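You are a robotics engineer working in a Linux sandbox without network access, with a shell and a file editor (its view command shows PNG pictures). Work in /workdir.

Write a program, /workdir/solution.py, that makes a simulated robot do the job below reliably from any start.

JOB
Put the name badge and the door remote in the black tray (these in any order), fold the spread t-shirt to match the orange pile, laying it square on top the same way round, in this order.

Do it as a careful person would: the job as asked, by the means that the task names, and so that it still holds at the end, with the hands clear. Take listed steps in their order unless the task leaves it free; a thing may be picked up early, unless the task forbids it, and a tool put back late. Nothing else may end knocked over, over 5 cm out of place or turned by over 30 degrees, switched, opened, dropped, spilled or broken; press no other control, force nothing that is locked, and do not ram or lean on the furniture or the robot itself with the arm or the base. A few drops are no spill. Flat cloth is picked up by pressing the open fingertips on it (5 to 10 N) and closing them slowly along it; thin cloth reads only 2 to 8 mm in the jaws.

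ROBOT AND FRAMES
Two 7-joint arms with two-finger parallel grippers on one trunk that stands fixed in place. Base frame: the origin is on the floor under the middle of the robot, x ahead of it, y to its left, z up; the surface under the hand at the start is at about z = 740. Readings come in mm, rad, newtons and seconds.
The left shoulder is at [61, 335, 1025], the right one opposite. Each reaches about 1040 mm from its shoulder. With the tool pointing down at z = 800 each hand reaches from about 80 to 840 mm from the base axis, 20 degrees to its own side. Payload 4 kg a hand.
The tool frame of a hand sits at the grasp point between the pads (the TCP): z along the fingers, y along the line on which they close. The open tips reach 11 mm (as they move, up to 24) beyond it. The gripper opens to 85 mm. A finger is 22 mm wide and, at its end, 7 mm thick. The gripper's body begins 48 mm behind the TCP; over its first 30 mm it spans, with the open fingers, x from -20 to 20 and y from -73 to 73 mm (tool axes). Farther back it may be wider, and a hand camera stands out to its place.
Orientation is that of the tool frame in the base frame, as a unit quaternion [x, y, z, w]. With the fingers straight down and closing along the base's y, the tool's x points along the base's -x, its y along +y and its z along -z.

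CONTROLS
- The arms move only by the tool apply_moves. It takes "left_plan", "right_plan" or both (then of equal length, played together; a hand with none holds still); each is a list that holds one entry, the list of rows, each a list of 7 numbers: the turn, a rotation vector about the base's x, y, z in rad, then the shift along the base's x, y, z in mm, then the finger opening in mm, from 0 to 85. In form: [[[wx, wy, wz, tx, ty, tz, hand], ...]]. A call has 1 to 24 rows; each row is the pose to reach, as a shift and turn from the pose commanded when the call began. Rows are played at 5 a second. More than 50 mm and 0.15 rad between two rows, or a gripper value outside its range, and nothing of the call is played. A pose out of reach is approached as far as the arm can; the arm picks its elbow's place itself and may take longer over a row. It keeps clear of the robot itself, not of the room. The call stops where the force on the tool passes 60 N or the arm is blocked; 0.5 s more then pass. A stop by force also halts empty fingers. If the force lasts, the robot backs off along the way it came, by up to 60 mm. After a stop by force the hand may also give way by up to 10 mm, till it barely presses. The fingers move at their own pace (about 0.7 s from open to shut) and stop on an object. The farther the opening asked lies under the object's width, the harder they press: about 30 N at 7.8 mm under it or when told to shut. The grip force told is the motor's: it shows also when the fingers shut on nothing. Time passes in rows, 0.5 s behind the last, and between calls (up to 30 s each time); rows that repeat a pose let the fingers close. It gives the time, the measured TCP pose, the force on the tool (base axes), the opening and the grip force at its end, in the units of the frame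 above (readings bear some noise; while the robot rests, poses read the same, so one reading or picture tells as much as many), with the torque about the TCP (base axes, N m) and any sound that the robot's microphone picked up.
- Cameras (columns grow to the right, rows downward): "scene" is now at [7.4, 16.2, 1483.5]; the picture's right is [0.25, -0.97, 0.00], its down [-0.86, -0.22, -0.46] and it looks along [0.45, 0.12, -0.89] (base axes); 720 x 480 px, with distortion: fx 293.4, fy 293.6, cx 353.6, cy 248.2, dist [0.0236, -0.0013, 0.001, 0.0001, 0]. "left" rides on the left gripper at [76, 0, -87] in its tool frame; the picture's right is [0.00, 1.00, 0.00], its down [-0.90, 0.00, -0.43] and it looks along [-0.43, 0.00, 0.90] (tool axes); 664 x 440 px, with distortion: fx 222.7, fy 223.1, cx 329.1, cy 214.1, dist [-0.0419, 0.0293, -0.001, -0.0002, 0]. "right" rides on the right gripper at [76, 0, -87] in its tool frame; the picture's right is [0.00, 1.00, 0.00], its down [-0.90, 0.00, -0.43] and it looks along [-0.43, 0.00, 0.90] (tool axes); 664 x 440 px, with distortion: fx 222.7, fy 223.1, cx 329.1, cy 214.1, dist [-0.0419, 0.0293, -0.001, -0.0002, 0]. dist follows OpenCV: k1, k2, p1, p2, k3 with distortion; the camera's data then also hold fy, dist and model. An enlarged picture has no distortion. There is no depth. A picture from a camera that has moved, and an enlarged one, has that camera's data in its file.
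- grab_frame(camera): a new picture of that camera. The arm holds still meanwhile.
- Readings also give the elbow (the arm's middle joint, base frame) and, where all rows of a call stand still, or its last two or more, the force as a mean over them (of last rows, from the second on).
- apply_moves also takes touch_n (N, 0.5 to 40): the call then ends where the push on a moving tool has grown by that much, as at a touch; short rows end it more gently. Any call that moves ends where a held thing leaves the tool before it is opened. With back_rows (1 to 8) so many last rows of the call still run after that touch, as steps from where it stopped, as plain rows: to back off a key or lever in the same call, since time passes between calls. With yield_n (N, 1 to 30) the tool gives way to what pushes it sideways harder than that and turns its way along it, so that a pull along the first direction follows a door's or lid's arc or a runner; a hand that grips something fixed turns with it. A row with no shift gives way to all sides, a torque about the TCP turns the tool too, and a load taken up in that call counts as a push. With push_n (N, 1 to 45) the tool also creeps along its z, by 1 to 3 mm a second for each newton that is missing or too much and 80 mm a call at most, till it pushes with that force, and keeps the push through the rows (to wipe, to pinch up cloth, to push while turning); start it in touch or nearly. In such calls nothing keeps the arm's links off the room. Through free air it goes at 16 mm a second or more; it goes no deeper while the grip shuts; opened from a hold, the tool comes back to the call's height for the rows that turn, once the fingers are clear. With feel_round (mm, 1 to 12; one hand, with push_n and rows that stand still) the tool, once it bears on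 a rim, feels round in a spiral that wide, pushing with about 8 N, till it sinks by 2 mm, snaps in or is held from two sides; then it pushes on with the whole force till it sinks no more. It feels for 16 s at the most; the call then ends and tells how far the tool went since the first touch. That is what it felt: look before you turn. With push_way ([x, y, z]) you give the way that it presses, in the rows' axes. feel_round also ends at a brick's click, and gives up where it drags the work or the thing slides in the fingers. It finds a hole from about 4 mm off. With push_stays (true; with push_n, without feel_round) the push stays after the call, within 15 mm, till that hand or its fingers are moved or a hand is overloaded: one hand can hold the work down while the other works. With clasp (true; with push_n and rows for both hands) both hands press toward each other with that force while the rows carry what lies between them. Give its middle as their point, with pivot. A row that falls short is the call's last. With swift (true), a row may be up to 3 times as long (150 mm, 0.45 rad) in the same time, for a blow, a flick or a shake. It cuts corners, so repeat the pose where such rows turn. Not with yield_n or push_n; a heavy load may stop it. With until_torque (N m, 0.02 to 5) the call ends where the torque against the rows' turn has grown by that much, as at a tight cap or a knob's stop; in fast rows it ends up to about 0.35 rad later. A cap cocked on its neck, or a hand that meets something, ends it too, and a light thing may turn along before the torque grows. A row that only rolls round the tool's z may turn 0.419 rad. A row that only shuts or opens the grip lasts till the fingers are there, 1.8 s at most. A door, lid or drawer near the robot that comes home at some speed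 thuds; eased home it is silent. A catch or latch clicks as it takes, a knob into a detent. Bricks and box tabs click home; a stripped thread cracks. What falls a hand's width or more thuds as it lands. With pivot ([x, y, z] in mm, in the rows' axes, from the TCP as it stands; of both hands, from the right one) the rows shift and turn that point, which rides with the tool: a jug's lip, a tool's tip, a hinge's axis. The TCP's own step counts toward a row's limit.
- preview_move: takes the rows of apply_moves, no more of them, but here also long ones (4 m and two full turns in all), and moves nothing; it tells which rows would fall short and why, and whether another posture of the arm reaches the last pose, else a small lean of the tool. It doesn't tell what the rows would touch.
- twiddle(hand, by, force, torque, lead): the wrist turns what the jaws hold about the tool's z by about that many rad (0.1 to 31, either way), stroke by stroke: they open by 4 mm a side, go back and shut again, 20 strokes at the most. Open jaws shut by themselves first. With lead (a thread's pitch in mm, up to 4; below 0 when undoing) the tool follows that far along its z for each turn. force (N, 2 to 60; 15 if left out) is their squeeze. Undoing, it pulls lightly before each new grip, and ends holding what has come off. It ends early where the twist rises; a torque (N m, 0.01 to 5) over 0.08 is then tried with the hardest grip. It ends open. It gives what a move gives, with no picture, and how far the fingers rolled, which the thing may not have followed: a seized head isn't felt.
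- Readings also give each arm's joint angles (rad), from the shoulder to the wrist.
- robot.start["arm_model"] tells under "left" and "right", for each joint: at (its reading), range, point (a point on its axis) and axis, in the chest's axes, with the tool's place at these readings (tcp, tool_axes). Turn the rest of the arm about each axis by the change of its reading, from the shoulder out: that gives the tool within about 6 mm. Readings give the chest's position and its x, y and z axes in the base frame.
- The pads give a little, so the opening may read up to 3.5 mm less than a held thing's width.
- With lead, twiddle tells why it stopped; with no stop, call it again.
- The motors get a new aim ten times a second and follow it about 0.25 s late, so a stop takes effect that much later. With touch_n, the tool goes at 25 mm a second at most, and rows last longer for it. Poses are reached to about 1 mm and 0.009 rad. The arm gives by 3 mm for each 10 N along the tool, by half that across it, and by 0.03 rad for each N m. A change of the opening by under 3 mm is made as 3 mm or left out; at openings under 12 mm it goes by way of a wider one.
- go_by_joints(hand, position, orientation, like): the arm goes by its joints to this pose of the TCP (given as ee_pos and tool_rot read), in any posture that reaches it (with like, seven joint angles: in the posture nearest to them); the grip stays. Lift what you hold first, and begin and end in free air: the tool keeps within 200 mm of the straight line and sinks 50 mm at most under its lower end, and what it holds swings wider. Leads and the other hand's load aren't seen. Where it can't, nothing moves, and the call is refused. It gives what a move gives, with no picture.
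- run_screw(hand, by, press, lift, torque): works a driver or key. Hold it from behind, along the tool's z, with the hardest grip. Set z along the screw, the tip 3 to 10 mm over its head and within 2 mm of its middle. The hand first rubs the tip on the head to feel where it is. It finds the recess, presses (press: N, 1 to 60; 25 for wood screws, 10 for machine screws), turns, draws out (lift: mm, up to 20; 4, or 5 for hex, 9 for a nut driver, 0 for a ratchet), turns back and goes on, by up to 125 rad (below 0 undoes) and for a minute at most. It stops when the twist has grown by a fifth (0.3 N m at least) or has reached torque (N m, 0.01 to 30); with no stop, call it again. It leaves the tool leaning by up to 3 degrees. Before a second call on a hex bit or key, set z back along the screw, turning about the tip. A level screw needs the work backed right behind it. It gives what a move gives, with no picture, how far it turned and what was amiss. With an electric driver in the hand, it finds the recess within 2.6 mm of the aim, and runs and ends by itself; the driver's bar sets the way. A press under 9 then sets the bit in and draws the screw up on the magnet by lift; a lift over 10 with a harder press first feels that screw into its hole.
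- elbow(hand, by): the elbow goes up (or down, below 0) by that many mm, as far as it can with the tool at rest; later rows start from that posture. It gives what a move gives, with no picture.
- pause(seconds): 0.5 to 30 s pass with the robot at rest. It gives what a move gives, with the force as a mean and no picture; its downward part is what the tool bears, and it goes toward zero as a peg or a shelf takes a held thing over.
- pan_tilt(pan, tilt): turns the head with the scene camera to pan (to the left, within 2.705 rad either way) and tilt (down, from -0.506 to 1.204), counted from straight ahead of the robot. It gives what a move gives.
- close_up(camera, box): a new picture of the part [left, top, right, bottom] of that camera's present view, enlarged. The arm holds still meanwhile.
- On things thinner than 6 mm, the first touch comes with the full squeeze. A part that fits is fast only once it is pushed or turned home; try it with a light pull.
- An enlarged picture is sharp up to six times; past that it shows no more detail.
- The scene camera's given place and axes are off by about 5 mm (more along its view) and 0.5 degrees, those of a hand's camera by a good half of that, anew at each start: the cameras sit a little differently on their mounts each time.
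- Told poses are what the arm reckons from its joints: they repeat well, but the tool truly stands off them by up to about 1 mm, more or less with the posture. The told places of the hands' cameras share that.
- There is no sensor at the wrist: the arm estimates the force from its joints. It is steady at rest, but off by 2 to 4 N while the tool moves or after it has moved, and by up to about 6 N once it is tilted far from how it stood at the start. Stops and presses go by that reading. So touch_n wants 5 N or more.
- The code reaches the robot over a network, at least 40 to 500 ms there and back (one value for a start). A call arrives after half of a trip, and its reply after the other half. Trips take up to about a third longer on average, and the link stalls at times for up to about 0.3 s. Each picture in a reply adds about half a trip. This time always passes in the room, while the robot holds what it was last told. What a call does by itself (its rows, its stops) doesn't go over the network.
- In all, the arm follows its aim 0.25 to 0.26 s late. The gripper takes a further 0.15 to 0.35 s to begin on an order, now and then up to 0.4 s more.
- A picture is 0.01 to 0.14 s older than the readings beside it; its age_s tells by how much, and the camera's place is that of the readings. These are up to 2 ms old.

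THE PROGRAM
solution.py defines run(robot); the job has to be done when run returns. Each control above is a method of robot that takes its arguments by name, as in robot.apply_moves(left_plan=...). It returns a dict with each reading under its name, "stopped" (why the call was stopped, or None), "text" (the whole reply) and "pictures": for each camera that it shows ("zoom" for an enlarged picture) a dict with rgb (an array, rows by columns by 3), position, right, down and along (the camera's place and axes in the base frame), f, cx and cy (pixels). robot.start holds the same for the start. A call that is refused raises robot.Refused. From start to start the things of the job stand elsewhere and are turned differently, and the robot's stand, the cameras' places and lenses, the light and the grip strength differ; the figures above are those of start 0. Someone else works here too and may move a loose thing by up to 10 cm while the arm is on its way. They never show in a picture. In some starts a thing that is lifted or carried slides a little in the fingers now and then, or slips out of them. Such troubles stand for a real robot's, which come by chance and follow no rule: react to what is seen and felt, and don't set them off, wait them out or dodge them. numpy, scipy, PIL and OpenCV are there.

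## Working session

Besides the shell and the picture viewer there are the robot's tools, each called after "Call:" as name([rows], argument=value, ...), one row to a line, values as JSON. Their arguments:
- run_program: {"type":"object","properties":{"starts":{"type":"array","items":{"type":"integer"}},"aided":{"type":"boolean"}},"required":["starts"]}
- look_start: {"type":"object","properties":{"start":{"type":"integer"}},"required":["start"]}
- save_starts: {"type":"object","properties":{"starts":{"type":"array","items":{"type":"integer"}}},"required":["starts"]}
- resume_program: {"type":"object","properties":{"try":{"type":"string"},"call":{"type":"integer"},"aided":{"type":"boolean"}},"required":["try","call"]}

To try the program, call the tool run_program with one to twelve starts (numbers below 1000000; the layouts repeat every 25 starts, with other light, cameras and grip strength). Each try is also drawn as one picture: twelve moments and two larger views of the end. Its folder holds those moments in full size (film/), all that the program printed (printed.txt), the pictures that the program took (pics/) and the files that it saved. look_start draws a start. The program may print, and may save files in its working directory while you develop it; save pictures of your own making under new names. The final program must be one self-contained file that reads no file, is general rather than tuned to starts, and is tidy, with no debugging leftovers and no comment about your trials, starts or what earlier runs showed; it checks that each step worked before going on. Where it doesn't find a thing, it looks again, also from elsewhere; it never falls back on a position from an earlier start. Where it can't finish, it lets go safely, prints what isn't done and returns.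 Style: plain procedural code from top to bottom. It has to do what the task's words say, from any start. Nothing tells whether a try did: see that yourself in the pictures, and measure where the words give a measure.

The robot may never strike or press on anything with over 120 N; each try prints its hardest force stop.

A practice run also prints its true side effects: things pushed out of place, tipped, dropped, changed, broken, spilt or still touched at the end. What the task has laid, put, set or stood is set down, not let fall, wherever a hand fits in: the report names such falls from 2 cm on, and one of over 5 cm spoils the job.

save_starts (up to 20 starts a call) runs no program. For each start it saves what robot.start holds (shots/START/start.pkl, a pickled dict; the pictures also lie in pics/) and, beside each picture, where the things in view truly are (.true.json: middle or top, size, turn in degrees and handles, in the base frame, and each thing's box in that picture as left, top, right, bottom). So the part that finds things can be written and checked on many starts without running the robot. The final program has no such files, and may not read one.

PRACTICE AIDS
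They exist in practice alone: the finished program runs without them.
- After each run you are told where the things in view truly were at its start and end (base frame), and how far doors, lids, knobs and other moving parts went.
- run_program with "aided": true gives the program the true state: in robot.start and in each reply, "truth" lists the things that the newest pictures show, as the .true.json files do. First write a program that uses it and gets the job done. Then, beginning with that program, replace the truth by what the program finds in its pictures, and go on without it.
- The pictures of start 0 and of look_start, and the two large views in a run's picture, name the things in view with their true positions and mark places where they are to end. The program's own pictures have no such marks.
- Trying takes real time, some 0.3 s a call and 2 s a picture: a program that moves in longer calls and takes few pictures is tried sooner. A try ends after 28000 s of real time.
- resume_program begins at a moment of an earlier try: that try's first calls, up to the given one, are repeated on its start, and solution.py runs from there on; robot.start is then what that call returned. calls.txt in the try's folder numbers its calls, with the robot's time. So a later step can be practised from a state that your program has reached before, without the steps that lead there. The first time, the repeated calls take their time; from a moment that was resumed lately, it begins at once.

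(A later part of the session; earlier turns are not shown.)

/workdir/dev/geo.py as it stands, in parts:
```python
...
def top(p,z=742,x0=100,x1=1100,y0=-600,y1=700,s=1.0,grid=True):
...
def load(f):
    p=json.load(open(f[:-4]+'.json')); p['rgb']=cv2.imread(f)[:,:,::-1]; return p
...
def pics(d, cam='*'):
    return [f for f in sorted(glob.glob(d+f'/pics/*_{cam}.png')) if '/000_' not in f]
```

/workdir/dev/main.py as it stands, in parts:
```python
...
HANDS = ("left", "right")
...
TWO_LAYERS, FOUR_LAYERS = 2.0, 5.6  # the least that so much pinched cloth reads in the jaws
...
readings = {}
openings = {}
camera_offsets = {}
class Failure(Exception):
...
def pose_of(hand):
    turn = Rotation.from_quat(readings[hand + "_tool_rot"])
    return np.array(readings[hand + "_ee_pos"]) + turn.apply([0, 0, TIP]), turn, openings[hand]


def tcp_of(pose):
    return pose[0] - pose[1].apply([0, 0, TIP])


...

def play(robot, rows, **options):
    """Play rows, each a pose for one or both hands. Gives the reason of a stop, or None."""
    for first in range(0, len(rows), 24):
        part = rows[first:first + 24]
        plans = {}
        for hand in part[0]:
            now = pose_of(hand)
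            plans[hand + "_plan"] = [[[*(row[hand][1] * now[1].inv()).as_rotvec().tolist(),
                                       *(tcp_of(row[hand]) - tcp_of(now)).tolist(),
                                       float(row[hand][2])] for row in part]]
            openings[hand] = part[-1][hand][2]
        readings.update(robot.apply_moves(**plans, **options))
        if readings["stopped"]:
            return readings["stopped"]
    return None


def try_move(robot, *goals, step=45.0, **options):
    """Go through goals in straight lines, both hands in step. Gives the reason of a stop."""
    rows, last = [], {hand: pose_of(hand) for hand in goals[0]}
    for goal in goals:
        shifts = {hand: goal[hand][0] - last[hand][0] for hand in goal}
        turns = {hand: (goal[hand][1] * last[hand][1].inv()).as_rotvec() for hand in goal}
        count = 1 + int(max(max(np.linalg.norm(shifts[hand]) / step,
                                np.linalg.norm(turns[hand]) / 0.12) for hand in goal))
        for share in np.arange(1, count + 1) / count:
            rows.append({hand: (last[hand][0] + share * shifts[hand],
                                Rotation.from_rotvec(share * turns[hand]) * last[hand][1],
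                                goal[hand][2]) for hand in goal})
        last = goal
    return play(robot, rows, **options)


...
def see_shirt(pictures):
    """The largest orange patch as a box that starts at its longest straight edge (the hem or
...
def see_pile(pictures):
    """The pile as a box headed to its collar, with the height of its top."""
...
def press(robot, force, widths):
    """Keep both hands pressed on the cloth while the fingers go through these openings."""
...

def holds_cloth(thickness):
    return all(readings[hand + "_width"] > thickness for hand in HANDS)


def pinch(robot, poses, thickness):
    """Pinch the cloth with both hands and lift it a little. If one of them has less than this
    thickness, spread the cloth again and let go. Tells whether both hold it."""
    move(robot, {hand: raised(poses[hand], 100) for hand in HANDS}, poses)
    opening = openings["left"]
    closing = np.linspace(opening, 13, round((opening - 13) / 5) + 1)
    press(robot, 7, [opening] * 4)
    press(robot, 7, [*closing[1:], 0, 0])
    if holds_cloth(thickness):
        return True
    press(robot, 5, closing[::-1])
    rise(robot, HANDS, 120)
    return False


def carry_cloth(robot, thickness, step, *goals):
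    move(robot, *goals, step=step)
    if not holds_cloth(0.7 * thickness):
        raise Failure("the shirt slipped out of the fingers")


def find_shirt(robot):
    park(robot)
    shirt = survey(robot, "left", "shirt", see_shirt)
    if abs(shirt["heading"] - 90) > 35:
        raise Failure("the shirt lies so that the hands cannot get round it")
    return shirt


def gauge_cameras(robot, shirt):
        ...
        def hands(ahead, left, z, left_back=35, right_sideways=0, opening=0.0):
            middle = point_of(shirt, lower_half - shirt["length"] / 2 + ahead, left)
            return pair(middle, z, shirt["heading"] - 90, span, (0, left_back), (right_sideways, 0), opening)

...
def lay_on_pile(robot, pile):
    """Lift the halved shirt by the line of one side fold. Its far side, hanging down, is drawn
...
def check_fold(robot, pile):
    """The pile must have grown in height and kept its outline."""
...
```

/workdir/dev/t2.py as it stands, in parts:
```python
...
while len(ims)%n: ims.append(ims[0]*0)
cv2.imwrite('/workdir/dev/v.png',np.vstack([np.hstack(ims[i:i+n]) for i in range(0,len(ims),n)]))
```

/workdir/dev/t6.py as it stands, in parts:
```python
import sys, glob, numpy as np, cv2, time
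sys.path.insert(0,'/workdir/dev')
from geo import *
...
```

Call:
run_program(starts=[16,1050,2051,3052,4053,5054])

```text
start 16: the program ran to its end; ended at 211 s after 97 calls; force stops 0; side effects: none; picture: runs/020_start16/film.png
truly, at the start (base frame, mm): name badge middle [646.0, -245.0, 746.0], turned -113.0 degrees; black tray top [682.0, -380.0, 744.0], turned -90.0 degrees; door remote middle [773.0, -203.0, 748.0], turned -84.0 degrees; orange t-shirt middle [592.0, 205.0, 742.0], its own corners (two of the hem, then the upper outer ends) [[353.0, -169.0, 742.0], [850.0, -156.0, 742.0], [949.0, 397.0, 741.0], [225.0, 378.0, 741.0]], the middle of its top edge [583.0, 518.0, 742.0], 100% lying open; folded orange t-shirt middle [406.0, -329.0, 769.0], turned -89.0 degrees; folded orange t-shirt middle [411.0, -323.0, 750.0], turned -91.0 degrees; black tray middle [682.0, -380.0, 754.0], turned -90.0 degrees
truly, at the end (base frame, mm): name badge middle [684.0, -408.0, 750.0], turned -178.0 degrees; black tray top [682.0, -380.0, 744.0], turned -90.0 degrees; door remote middle [670.0, -349.0, 752.0], turned -180.0 degrees; orange t-shirt middle [399.0, -334.0, 792.0], its own corners (two of the hem, then the upper outer ends) [[536.0, -293.0, 781.0], [537.0, -372.0, 781.0], [460.0, -267.0, 780.0], [457.0, -363.0, 789.0]], the middle of its top edge [582.0, -335.0, 781.0], 30% lying open; black tray middle [682.0, -380.0, 754.0], turned -90.0 degrees; folded orange t-shirt middle [406.0, -329.0, 769.0], turned -89.0 degrees; folded orange t-shirt middle [411.0, -323.0, 750.0], turned -91.0 degrees
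The badge and the remote are in the tray, and the shirt is folded on the pile.

start 1050: the program ran to its end; ended at 221 s after 97 calls; force stops 0; side effects: none; picture: runs/020_start1050/film.png
truly, at the start (base frame, mm): name badge middle [680.0, -245.0, 746.0], turned -134.0 degrees; black tray top [700.0, -387.0, 744.0], turned -85.0 degrees; door remote middle [776.0, -242.0, 748.0], turned -44.0 degrees; orange t-shirt middle [592.0, 205.0, 742.0], its own corners (two of the hem, then the upper outer ends) [[353.0, -168.0, 742.0], [850.0, -155.0, 742.0], [949.0, 397.0, 741.0], [225.0, 378.0, 741.0]], the middle of its top edge [583.0, 519.0, 742.0], 100% lying open; folded orange t-shirt middle [406.0, -329.0, 769.0], turned -89.0 degrees; folded orange t-shirt middle [411.0, -322.0, 750.0], turned -91.0 degrees; black tray middle [700.0, -387.0, 754.0], turned -85.0 degrees
truly, at the end (base frame, mm): name badge middle [703.0, -412.0, 750.0], turned -174.0 degrees; black tray top [700.0, -387.0, 744.0], turned -85.0 degrees; door remote middle [702.0, -351.0, 752.0], turned 6.0 degrees; orange t-shirt middle [386.0, -328.0, 791.0], its own corners (two of the hem, then the upper outer ends) [[540.0, -264.0, 781.0], [526.0, -362.0, 780.0], [447.0, -271.0, 780.0], [439.0, -367.0, 795.0]], the middle of its top edge [567.0, -327.0, 781.0], 30% lying open; black tray middle [700.0, -387.0, 754.0], turned -85.0 degrees; folded orange t-shirt middle [406.0, -329.0, 769.0], turned -89.0 degrees; folded orange t-shirt middle [411.0, -322.0, 750.0], turned -91.0 degrees
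The badge and the remote are in the tray, and the shirt is folded on the pile.

start 2051: the program ran to its end; ended at 206 s after 97 calls; force stops 0; side effects: none; picture: runs/020_start2051/film.png
truly, at the start (base frame, mm): name badge middle [681.0, -210.0, 746.0], turned -73.0 degrees; black tray top [716.0, -382.0, 744.0], turned -97.0 degrees; door remote middle [769.0, -206.0, 748.0], turned -38.0 degrees; orange t-shirt middle [592.0, 205.0, 742.0], its own corners (two of the hem, then the upper outer ends) [[353.0, -169.0, 742.0], [850.0, -156.0, 742.0], [949.0, 397.0, 741.0], [225.0, 378.0, 741.0]], the middle of its top edge [583.0, 518.0, 742.0], 100% lying open; folded orange t-shirt middle [406.0, -329.0, 769.0], turned -89.0 degrees; folded orange t-shirt middle [411.0, -323.0, 750.0], turned -91.0 degrees; black tray middle [716.0, -382.0, 754.0], turned -97.0 degrees
truly, at the end (base frame, mm): name badge middle [715.0, -404.0, 750.0], turned -6.0 degrees; black tray top [716.0, -382.0, 744.0], turned -97.0 degrees; door remote middle [721.0, -348.0, 752.0], turned -5.0 degrees; orange t-shirt middle [389.0, -323.0, 792.0], its own corners (two of the hem, then the upper outer ends) [[547.0, -273.0, 781.0], [522.0, -362.0, 785.0], [443.0, -266.0, 780.0], [448.0, -365.0, 796.0]], the middle of its top edge [570.0, -328.0, 781.0], 29% lying open; black tray middle [716.0, -382.0, 754.0], turned -97.0 degrees; folded orange t-shirt middle [406.0, -329.0, 769.0], turned -89.0 degrees; folded orange t-shirt middle [411.0, -323.0, 750.0], turned -91.0 degrees
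The badge and the remote are in the tray, and the shirt is folded on the pile.

start 3052: the program ran to its end; ended at 210 s after 97 calls; force stops 0; side effects: none; picture: runs/020_start3052/film.png
truly, at the start (base frame, mm): name badge middle [663.0, -201.0, 746.0], turned -109.0 degrees; black tray top [752.0, -373.0, 744.0], turned -96.0 degrees; door remote middle [759.0, -198.0, 748.0], turned -86.0 degrees; orange t-shirt middle [592.0, 205.0, 742.0], its own corners (two of the hem, then the upper outer ends) [[353.0, -168.0, 742.0], [850.0, -155.0, 742.0], [949.0, 397.0, 741.0], [225.0, 378.0, 741.0]], the middle of its top edge [583.0, 519.0, 742.0], 100% lying open; folded orange t-shirt middle [406.0, -329.0, 769.0], turned -89.0 degrees; folded orange t-shirt middle [411.0, -322.0, 750.0], turned -91.0 degrees; black tray middle [752.0, -373.0, 754.0], turned -96.0 degrees
truly, at the end (base frame, mm): name badge middle [757.0, -401.0, 750.0], turned 174.0 degrees; black tray top [752.0, -373.0, 744.0], turned -96.0 degrees; door remote middle [761.0, -342.0, 752.0], turned 174.0 degrees; orange t-shirt middle [394.0, -327.0, 792.0], its own corners (two of the hem, then the upper outer ends) [[544.0, -258.0, 781.0], [541.0, -360.0, 780.0], [459.0, -257.0, 780.0], [443.0, -360.0, 787.0]], the middle of its top edge [573.0, -334.0, 782.0], 28% lying open; black tray middle [752.0, -373.0, 754.0], turned -96.0 degrees; folded orange t-shirt middle [406.0, -329.0, 769.0], turned -89.0 degrees; folded orange t-shirt middle [411.0, -322.0, 750.0], turned -91.0 degrees
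The badge and the remote are in the tray, and the shirt is folded on the pile.

start 4053: the program ran to its end; ended at 213 s after 107 calls; force stops 0; side effects: none; picture: runs/020_start4053/film.png
truly, at the start (base frame, mm): name badge middle [645.0, -240.0, 746.0], turned -94.0 degrees; black tray top [679.0, -370.0, 744.0], turned -89.0 degrees; door remote middle [758.0, -209.0, 748.0], turned -33.0 degrees; orange t-shirt middle [592.0, 205.0, 742.0], its own corners (two of the hem, then the upper outer ends) [[353.0, -168.0, 742.0], [850.0, -155.0, 742.0], [949.0, 397.0, 741.0], [225.0, 378.0, 741.0]], the middle of its top edge [583.0, 519.0, 742.0], 100% lying open; black tray middle [679.0, -370.0, 754.0], turned -89.0 degrees; folded orange t-shirt middle [406.0, -329.0, 769.0], turned -89.0 degrees; folded orange t-shirt middle [411.0, -322.0, 750.0], turned -91.0 degrees
truly, at the end (base frame, mm): name badge middle [678.0, -334.0, 750.0], turned -178.0 degrees; black tray top [679.0, -370.0, 744.0], turned -89.0 degrees; door remote middle [680.0, -394.0, 752.0], turned 1.0 degrees; orange t-shirt middle [398.0, -328.0, 792.0], its own corners (two of the hem, then the upper outer ends) [[553.0, -266.0, 781.0], [540.0, -366.0, 780.0], [460.0, -275.0, 780.0], [451.0, -363.0, 789.0]], the middle of its top edge [576.0, -325.0, 781.0], 30% lying open; black tray middle [679.0, -370.0, 754.0], turned -89.0 degrees; folded orange t-shirt middle [406.0, -329.0, 769.0], turned -89.0 degrees; folded orange t-shirt middle [411.0, -322.0, 750.0], turned -91.0 degrees
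The badge and the remote are in the tray, and the shirt is folded on the pile.

start 5054: the program ran to its end; ended at 169 s after 83 calls; force stops 0; side effects: none; picture: runs/020_start5054/film.png
truly, at the start (base frame, mm): name badge middle [665.0, -218.0, 746.0], turned -118.0 degrees; black tray top [697.0, -383.0, 744.0], turned -83.0 degrees; door remote middle [749.0, -205.0, 748.0], turned -55.0 degrees; orange t-shirt middle [592.0, 205.0, 742.0], its own corners (two of the hem, then the upper outer ends) [[353.0, -168.0, 742.0], [850.0, -155.0, 742.0], [949.0, 397.0, 741.0], [225.0, 378.0, 741.0]], the middle of its top edge [583.0, 519.0, 742.0], 100% lying open; folded orange t-shirt middle [406.0, -329.0, 769.0], turned -89.0 degrees; folded orange t-shirt middle [411.0, -322.0, 750.0], turned -91.0 degrees; black tray middle [697.0, -383.0, 754.0], turned -83.0 degrees
truly, at the end (base frame, mm): name badge middle [693.0, -413.0, 750.0], turned -173.0 degrees; black tray top [697.0, -383.0, 744.0], turned -83.0 degrees; door remote middle [680.0, -353.0, 752.0], turned 7.0 degrees; orange t-shirt middle [553.0, 36.0, 747.0], its own corners (two of the hem, then the upper outer ends) [[328.0, 180.0, 742.0], [790.0, 185.0, 742.0], [796.0, 110.0, 741.0], [357.0, 110.0, 749.0]], the middle of its top edge [547.0, 217.0, 742.0], 48% lying open; folded orange t-shirt middle [406.0, -329.0, 769.0], turned -89.0 degrees; folded orange t-shirt middle [411.0, -322.0, 750.0], turned -91.0 degrees
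Not done: fold the shirt onto the pile (pressing on the cloth was stopped: stopped in row 6 (right hand): the held thing left the tool; the commanded pose is now the measured one).
```

```bash
cd /workdir && cat > dev/fin3.py <<'E'
import sys, glob, os; sys.path.insert(0,'/workdir/dev')
from geo import *
import main as M
# fin3.py run [first]: the pile at the end from the last survey pictures, with the true outline of the pile's top shirt
rows=[]
ds=sorted(glob.glob(f'/workdir/runs/{sys.argv[1]}_*'))
first=int(sys.argv[2]) if len(sys.argv)>2 else 0
for d in ds[first:first+12]:
    fs=pics(d,'right')[-3:]
    b=top(load(fs[0]),792,180,640,-520,-130,1.0,False)
    b2=top(load(fs[1]),785,180,640,-520,-130,1.0,False)
    b[:170]=b2[:170]
    cs=np.array([[-186,-143],[186,-143],[186,143],[-186,143]])@np.array([[np.cos(.0175),np.sin(.0175)],[-np.sin(.0175),np.cos(.0175)]])+[406,-329]
    cv2.polylines(b,[np.array([[-130-y,640-x] for x,y in cs],'i4')],True,(0,255,0),1)
    cv2.putText(b,os.path.basename(d),(5,20),0,.6,(0,255,0),2)
    rows.append(b)
n=4 if len(rows)>6 else 3
while len(rows)%n: rows.append(rows[0]*0)
im=np.vstack([np.hstack(rows[i:i+n]) for i in range(0,len(rows),n)])
if n==3: im=cv2.resize(im,None,fx=1.3,fy=1.3,interpolation=cv2.INTER_CUBIC)
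cv2.imwrite('/workdir/dev/v.png',im)
E
python3 dev/fin3.py 020; tail -22 runs/020_start5054/calls.txt | cut -c1-260
```

```text
62 116.4 s apply_moves
63 117.8 s apply_moves
64 125.3 s apply_moves
65 129.1 s apply_moves
66 134.6 s apply_moves
67 135.6 s apply_moves
68 137.3 s apply_moves
69 139.5 s apply_moves
70 143.1 s go_by_joints
71 145.6 s go_by_joints
72 147.1 s apply_moves
73 147.2 s grab_frame
74 149.5 s apply_moves
75 149.7 s grab_frame
76 151.2 s apply_moves
77 151.3 s grab_frame
78 156.6 s apply_moves
79 158.0 s apply_moves
80 162.9 s apply_moves
81 164.5 s apply_moves
82 166.1 s apply_moves
83 168.5 s apply_moves
```

View /workdir/dev/v.png

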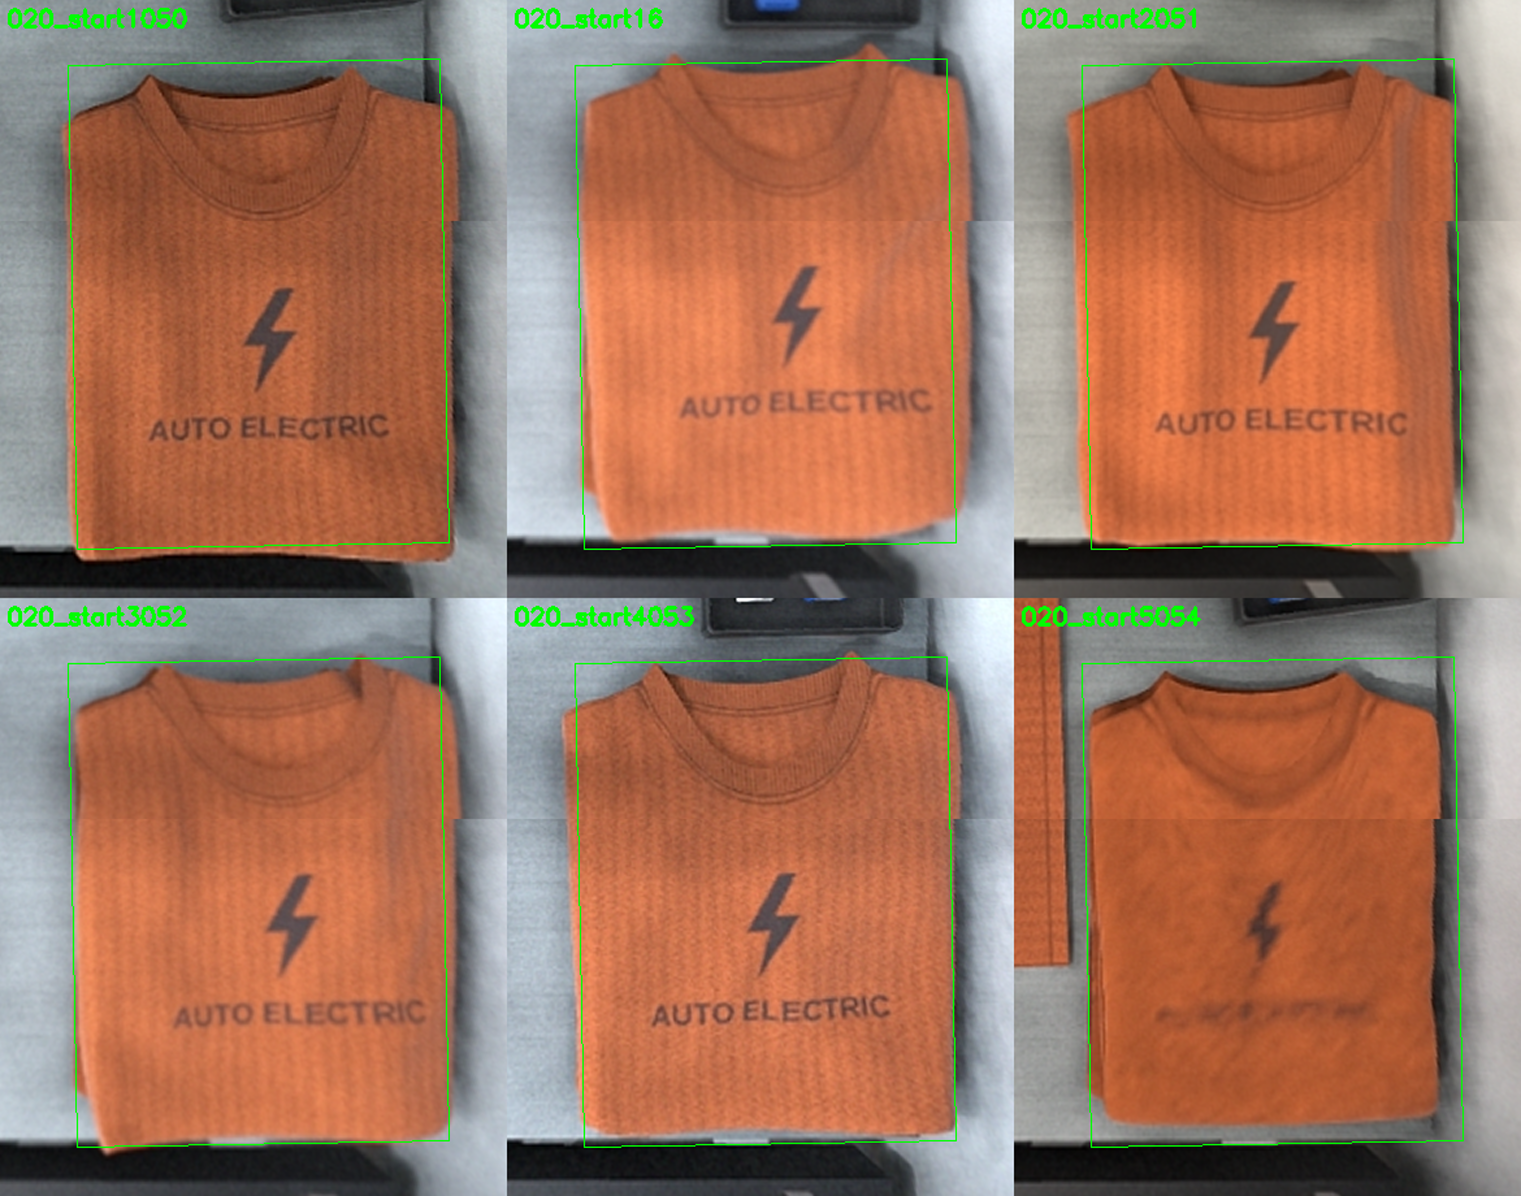

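View /workdir/runs/020_start5054/film.png

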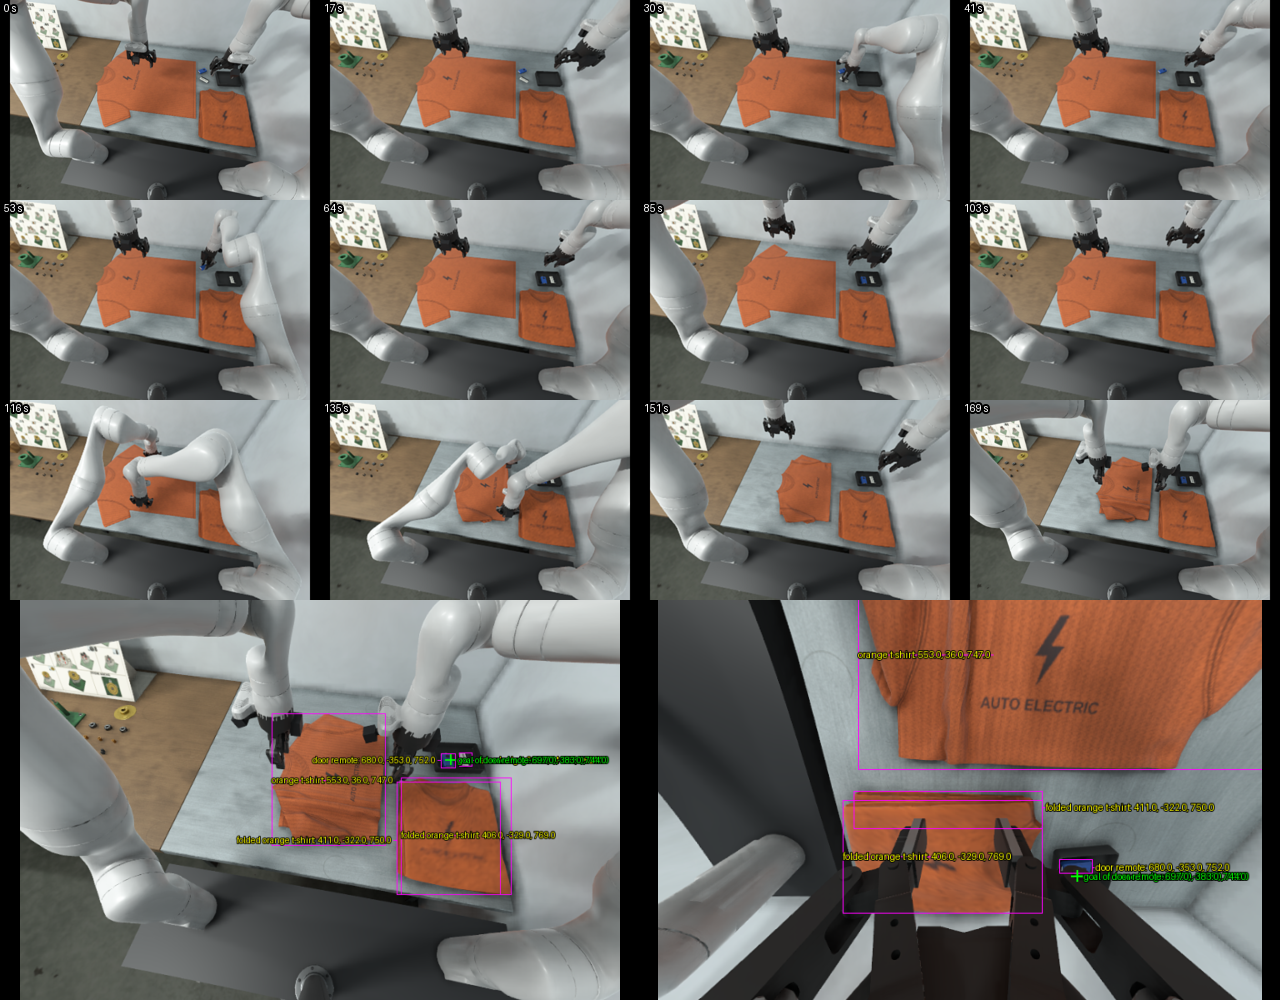

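```bash
cd /workdir && cat > solution.py <<'E'
def run(robot):
    for k, v in robot.start.items():
        if k not in ("pictures", "arm_model", "truth", "text"):
            print(k, v)
    for c in ("left", "right"):
        robot.grab_frame(camera=c)
    robot.close_up(camera="scene", box=[250, 100, 550, 300])
E
```

```text
(no output)
```

Call:
resume_program(try="020_start5054", call=80)

```text
start 5054: the program ran to its end; ended at 164 s after 3 calls; force stops 0; side effects: shop tee is still touched; picture: runs/021_start5054/film.png
truly, at the start (base frame, mm): name badge middle [665.0, -218.0, 746.0], turned -118.0 degrees; black tray top [697.0, -383.0, 744.0], turned -83.0 degrees; door remote middle [749.0, -205.0, 748.0], turned -55.0 degrees; orange t-shirt middle [592.0, 205.0, 742.0], its own corners (two of the hem, then the upper outer ends) [[353.0, -168.0, 742.0], [850.0, -155.0, 742.0], [949.0, 397.0, 741.0], [225.0, 378.0, 741.0]], the middle of its top edge [583.0, 519.0, 742.0], 100% lying open; folded orange t-shirt middle [406.0, -329.0, 769.0], turned -89.0 degrees; folded orange t-shirt middle [411.0, -322.0, 750.0], turned -91.0 degrees; black tray middle [697.0, -383.0, 754.0], turned -83.0 degrees
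truly, at the end (base frame, mm): name badge middle [693.0, -413.0, 750.0], turned -173.0 degrees; black tray top [697.0, -383.0, 744.0], turned -83.0 degrees; door remote middle [680.0, -353.0, 752.0], turned 7.0 degrees; orange t-shirt middle [561.0, 39.0, 747.0], its own corners (two of the hem, then the upper outer ends) [[332.0, 182.0, 742.0], [797.0, 193.0, 742.0], [805.0, 119.0, 741.0], [357.0, 111.0, 748.0]], the middle of its top edge [553.0, 219.0, 742.0], 49% lying open; folded orange t-shirt middle [411.0, -322.0, 750.0], turned -91.0 degrees; folded orange t-shirt middle [406.0, -329.0, 769.0], turned -89.0 degrees; black tray middle [697.0, -383.0, 754.0], turned -83.0 degrees
stopped stopped in row 6 (right hand): the held thing left the tool; the commanded pose is now the measured one
clock 162.9
left_ee_pos [419.1, 162.8, 767.0]
left_tool_rot [0.698, 0.716, 0.001, 0.002]
left_ft_force [1.4, 0.9, 3.8]
left_mean force [0.51, -0.04, 8.65]
left_wrist_torque [-0.46, 0.05, 0.05]
left_width 35.1
left_grip_force 1.3
left_joint angles [0.613, 0.661, 0.255, 2.037, -0.344, 0.48, -1.698]
left_elbow [276.1, 185.0, 1356.2]
right_ee_pos [423.9, -115.3, 766.5]
right_tool_rot [0.698, 0.716, 0.002, -0.002]
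right_ft_force [0.5, 1.2, 3.1]
right_mean force [0.09, 0.64, 8.98]
right_wrist_torque [-0.27, 0.22, -0.1]
right_width 44.4
right_grip_force 0.7
right_joint angles [0.374, 0.705, -0.216, 1.934, 0.267, 0.527, 0.822]
right_elbow [315.0, -236.1, 1345.9]
left joints allow a turn about the tool's z of [6.283, -2.094]
right joints allow a turn about the tool's z of [5.236, -2.967]
chest position [-0.2, -0.1, 1024.8]
chest axes [[1.0, 0.0, 0.0001], [0.0, 1.0, 0.0], [-0.0001, 0.0, 1.0]]
head pan, tilt [0.159, 1.058]
stopped in row 6 (right hand) the held thing left the tool; the commanded pose is now the measured one
```

```bash
cd /workdir && python3 - <<'E'
s=open('dev/main.py').read()
old=s[s.index('def play(robot, rows, **options):'):s.index('def try_move(')]
new='''def holds_cloth(thickness):
    return all(readings[hand + "_width"] > thickness for hand in HANDS)


def distance_to(row):
    return sum(np.linalg.norm(place - pose_of(hand)[0]) + abs(opening - readings[hand + "_width"])
               for hand, (place, _, opening) in row.items())


def play(robot, rows, **options):
    """Play rows, each a pose for one or both hands. Gives the reason of a stop, or None.
    If cloth is reported lost while both hands still have some, the rows go on from there."""
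    while rows:
        part = rows[:24]
        plans = {}
        for hand in part[0]:
            now = pose_of(hand)
            plans[hand + "_plan"] = [[[*(row[hand][1] * now[1].inv()).as_rotvec().tolist(),
                                       *(tcp_of(row[hand]) - tcp_of(now)).tolist(),
                                       float(row[hand][2])] for row in part]]
            openings[hand] = part[-1][hand][2]
        readings.update(robot.apply_moves(**plans, **options))
        stop = readings["stopped"]
        if not stop:
            rows = rows[24:]
        elif "left the tool" in stop and len(plans) == 2 and holds_cloth(TWO_LAYERS / 2):
            rows = rows[max(np.argmin([distance_to(row) for row in part]), 1):]
        else:
            return stop
    return None


'''
s=s.replace(old,new)
a='''def holds_cloth(thickness):
    return all(readings[hand + "_width"] > thickness for hand in HANDS)


def pinch('''
assert a in s
s=s.replace(a,'def pinch(')
open('dev/main.py','w').write(s)
E
awk 'length>120 {print FILENAME": "FNR": "$0}' dev/main.py
python3 - <<'E'
import sys; sys.path.insert(0,'/workdir/dev')
from geo import *
import main as M
def L(f):
    p=load(f); p['position']=np.array(p['position']); return p
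d='/workdir/runs/020_start5054'
print([f[-14:] for f in pics(d)])
sh=M.see_shirt([L(f) for f in pics(d,'left')[-3:]]); pl=M.see_pile([L(f) for f in pics(d,'right')[-3:]])
def lit(b): return "{"+", ".join("%r: %s"%(k, "np.array(%s)"%np.round(v,1).tolist() if k=='middle' else round(float(v),2)) for k,v in b.items() if k!='outline')+"}"
open('/workdir/dev/tail_res.py','w').write('''
def run(robot):
    readings.update(robot.start)
    openings.update(dict.fromkeys(HANDS, 75.0))
    camera_offsets.update(dict.fromkeys(HANDS, 0.0))
    global find_shirt, pinch
    find_shirt = lambda robot: %s
    def pinch(robot, poses, thickness):
        closing = np.linspace(75, 13, round((75 - 13) / 5) + 1)
        press(robot, 7, [*closing[1:], 0, 0])
        print("widths", readings["left_width"], readings["right_width"])
        return True
    pile = %s
    lay_on_pile(robot, pile)
    check_fold(robot, pile)
'''%(lit(sh),lit(pl)))
print(lit(sh),lit(pl))
E
cat dev/main.py dev/tail_log.py dev/tail_res.py > solution.py
```

```text
dev/main.py: 385:     return {"middle": point_of(edge, ahead.max() / 2, np.mean(sides)), "heading": fold_angle(edge["heading"], -180, 360),
['/007_right.png', '/010_right.png', '/024_right.png', '/026_right.png', '/041_right.png', 's/046_left.png', 's/048_left.png', 's/051_left.png', 's/053_left.png', 's/055_left.png', '/058_right.png', '/060_right.png', '/063_right.png', '/065_right.png', '/067_right.png', 's/072_left.png', 's/075_left.png', 's/077_left.png', 's/093_left.png', 's/095_left.png', 's/098_left.png']
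{'middle': np.array([565.3, 55.3]), 'heading': 91.2, 'length': 372.49, 'width': 493.12} {'middle': np.array([403.5, -332.5]), 'heading': 0.0, 'length': 364.0, 'width': 292.0, 'fill': 0.96, 'top': 767.0}
```

Call:
resume_program(try="020_start5054", call=79)

```text
start 5054: the program ran to its end; ended at 213 s after 19 calls; force stops 0; side effects: none; picture: runs/022_start5054/film.png
truly, at the start (base frame, mm): name badge middle [665.0, -218.0, 746.0], turned -118.0 degrees; black tray top [697.0, -383.0, 744.0], turned -83.0 degrees; door remote middle [749.0, -205.0, 748.0], turned -55.0 degrees; orange t-shirt middle [592.0, 205.0, 742.0], its own corners (two of the hem, then the upper outer ends) [[353.0, -168.0, 742.0], [850.0, -155.0, 742.0], [949.0, 397.0, 741.0], [225.0, 378.0, 741.0]], the middle of its top edge [583.0, 519.0, 742.0], 100% lying open; folded orange t-shirt middle [406.0, -329.0, 769.0], turned -89.0 degrees; folded orange t-shirt middle [411.0, -322.0, 750.0], turned -91.0 degrees; black tray middle [697.0, -383.0, 754.0], turned -83.0 degrees
truly, at the end (base frame, mm): name badge middle [693.0, -413.0, 750.0], turned -173.0 degrees; black tray top [697.0, -383.0, 744.0], turned -83.0 degrees; door remote middle [680.0, -353.0, 752.0], turned 7.0 degrees; orange t-shirt middle [393.0, -333.0, 790.0], its own corners (two of the hem, then the upper outer ends) [[543.0, -273.0, 781.0], [548.0, -374.0, 781.0], [453.0, -275.0, 780.0], [449.0, -381.0, 791.0]], the middle of its top edge [573.0, -331.0, 781.0], 29% lying open; black tray middle [697.0, -383.0, 754.0], turned -83.0 degrees; folded orange t-shirt middle [406.0, -329.0, 769.0], turned -89.0 degrees; folded orange t-shirt middle [411.0, -322.0,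 750.0], turned -91.0 degrees
widths 8.4 8.1
```

```bash
cd /workdir && cat runs/022_start5054/calls.txt | tail -22 | head -6; head -4 runs/022_start5054/log.txt | cut -c1-120; python3 dev/fin3.py 022
```

```text
77 151.3 s grab_frame
78 156.6 s apply_moves
79 158.0 s apply_moves
80 162.9 s apply_moves
81 173.1 s apply_moves
82 176.5 s apply_moves
173 play 14 {'push_n': 7, 'push_way': [0, 0, -1]}  
       l tip [419. 163. 746.] goal [417. 164. 745.] w 8.4 g 10.5 F [1.6, 0.0, 7.4] el [ 274.  185. 1357.] q [0.62, 0.66,
       r tip [ 423. -115.  746.] goal [ 423. -115.  747.] w 8.1 g 9.1 F [0.4, 2.2, 6.7] el [ 311. -234. 1348.] q [0.38, 
176 play 10   
```

View /workdir/dev/v.png

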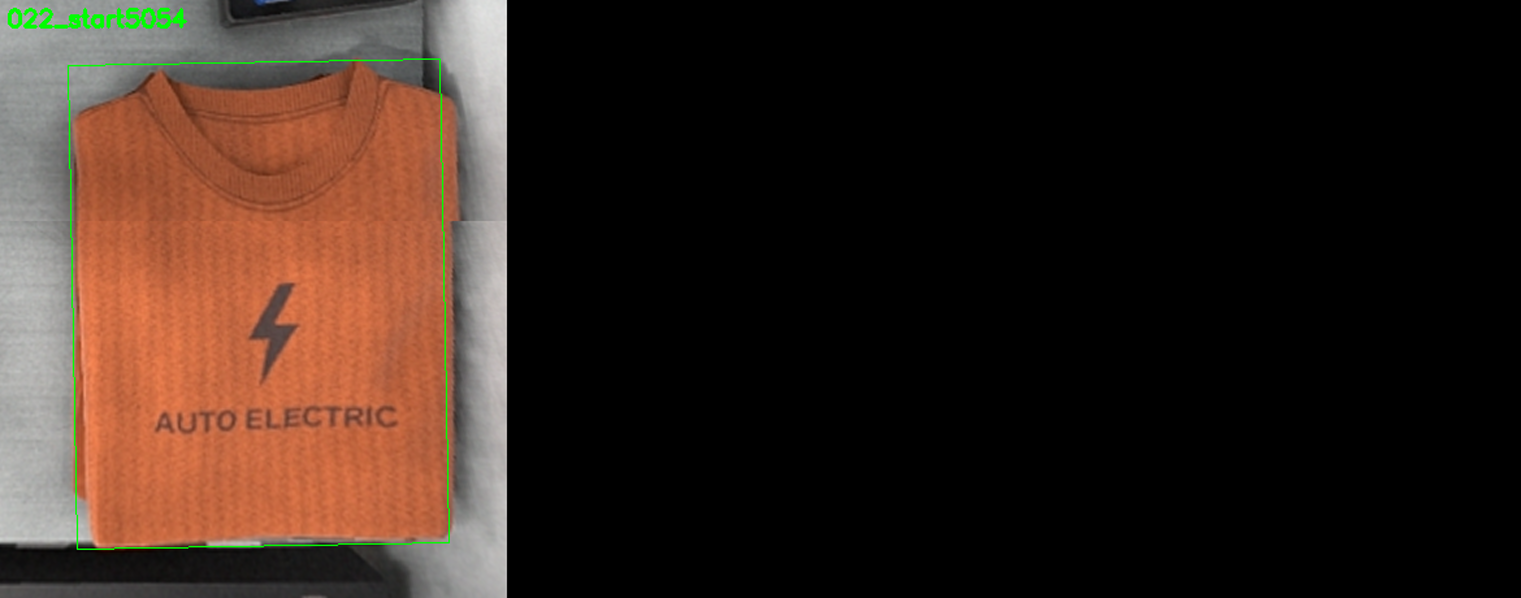

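```bash
cd /workdir && ls runs/020_start3052/film; cat dev/tail_side.py; cat dev/fin2.py; python3 dev/fin2.py 014
```

```text
00_0s.png
01_17s.png
02_37s.png
03_49s.png
04_63s.png
05_81s.png
06_96s.png
07_119s.png
08_138s.png
09_154s.png
10_190s.png
11_210s.png


def _shirt_truth(robot, tag):
    r = robot.grab_frame(camera="scene")
    for t in r.get("truth", []):
        if t["name"] == "orange t-shirt":
            _log("TRUTH", tag, t)
_halve = halve_shirt
def halve_shirt(robot, pile):
    _halve(robot, pile); _shirt_truth(robot, "halved")
_carry_cloth = carry_cloth
def carry_cloth(robot, *a):
    _carry_cloth(robot, *a); robot.grab_frame(camera="scene")
_run = run
def run(robot):
    _run(robot)
    move(robot, {"left": lookout((570, 200), 430), "right": lookout((420, -330), 430)})
    robot.grab_frame(camera="right")
    move(robot, {"right": lookout((420, -330), 430)[:0] + (np.array([330., -330, 1150]), attitude(0, 0, 4), 85.)})
    move(robot, {"left": (np.array([400., 0, 950]), attitude(90, 0, -30), 85.)}, {"left": (np.array([400., -20, 860]), attitude(90, 0, -75), 85.)})
    robot.grab_frame(camera="left")
    move(robot, {"left": (np.array([400., 100, 1000]), attitude(90, 0, -30), 85.)})
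    robot.close_up(camera="scene", box=[410, 150, 650, 370])
    _shirt_truth(robot, "end")
    print("real", _time.time() - _T0)
import sys, glob, os; sys.path.insert(0,'/workdir/dev')
from geo import *
rows=[]
for d in sorted(glob.glob(f'/workdir/runs/{sys.argv[1]}*'))[int(sys.argv[2]) if len(sys.argv)>2 else 0:][:4]:
    z=sorted(glob.glob(d+'/pics/*_zoom.png'))[-1]; r=sorted(glob.glob(d+'/pics/*_right.png'))[-1]; l=sorted(glob.glob(d+'/pics/*_left.png'))[-1]
    a=cv2.imread(z); a=cv2.resize(a,(int(a.shape[1]*440/a.shape[0]),440),interpolation=cv2.INTER_AREA)
    b=top(load(r),795,190,630,-540,-120,1.0,False)
    cs=np.array([[-186,-143],[186,-143],[186,143],[-186,143]])@np.array([[np.cos(.0175),np.sin(.0175)],[-np.sin(.0175),np.cos(.0175)]])+[406,-329]
    cv2.polylines(b,[np.array([[-120-y,630-x] for x,y in cs],'i4')],True,(0,255,0),1)
    c=cv2.imread(l)[::-1,::-1][220:440,130:530]; c=cv2.resize(c,None,fx=2,fy=2,interpolation=cv2.INTER_CUBIC)
    cv2.putText(a,os.path.basename(d),(5,20),0,.7,(0,255,0),2)
    rows.append(np.hstack([a,b,c]))
cv2.imwrite('/workdir/dev/v.png',np.vstack(rows))
```

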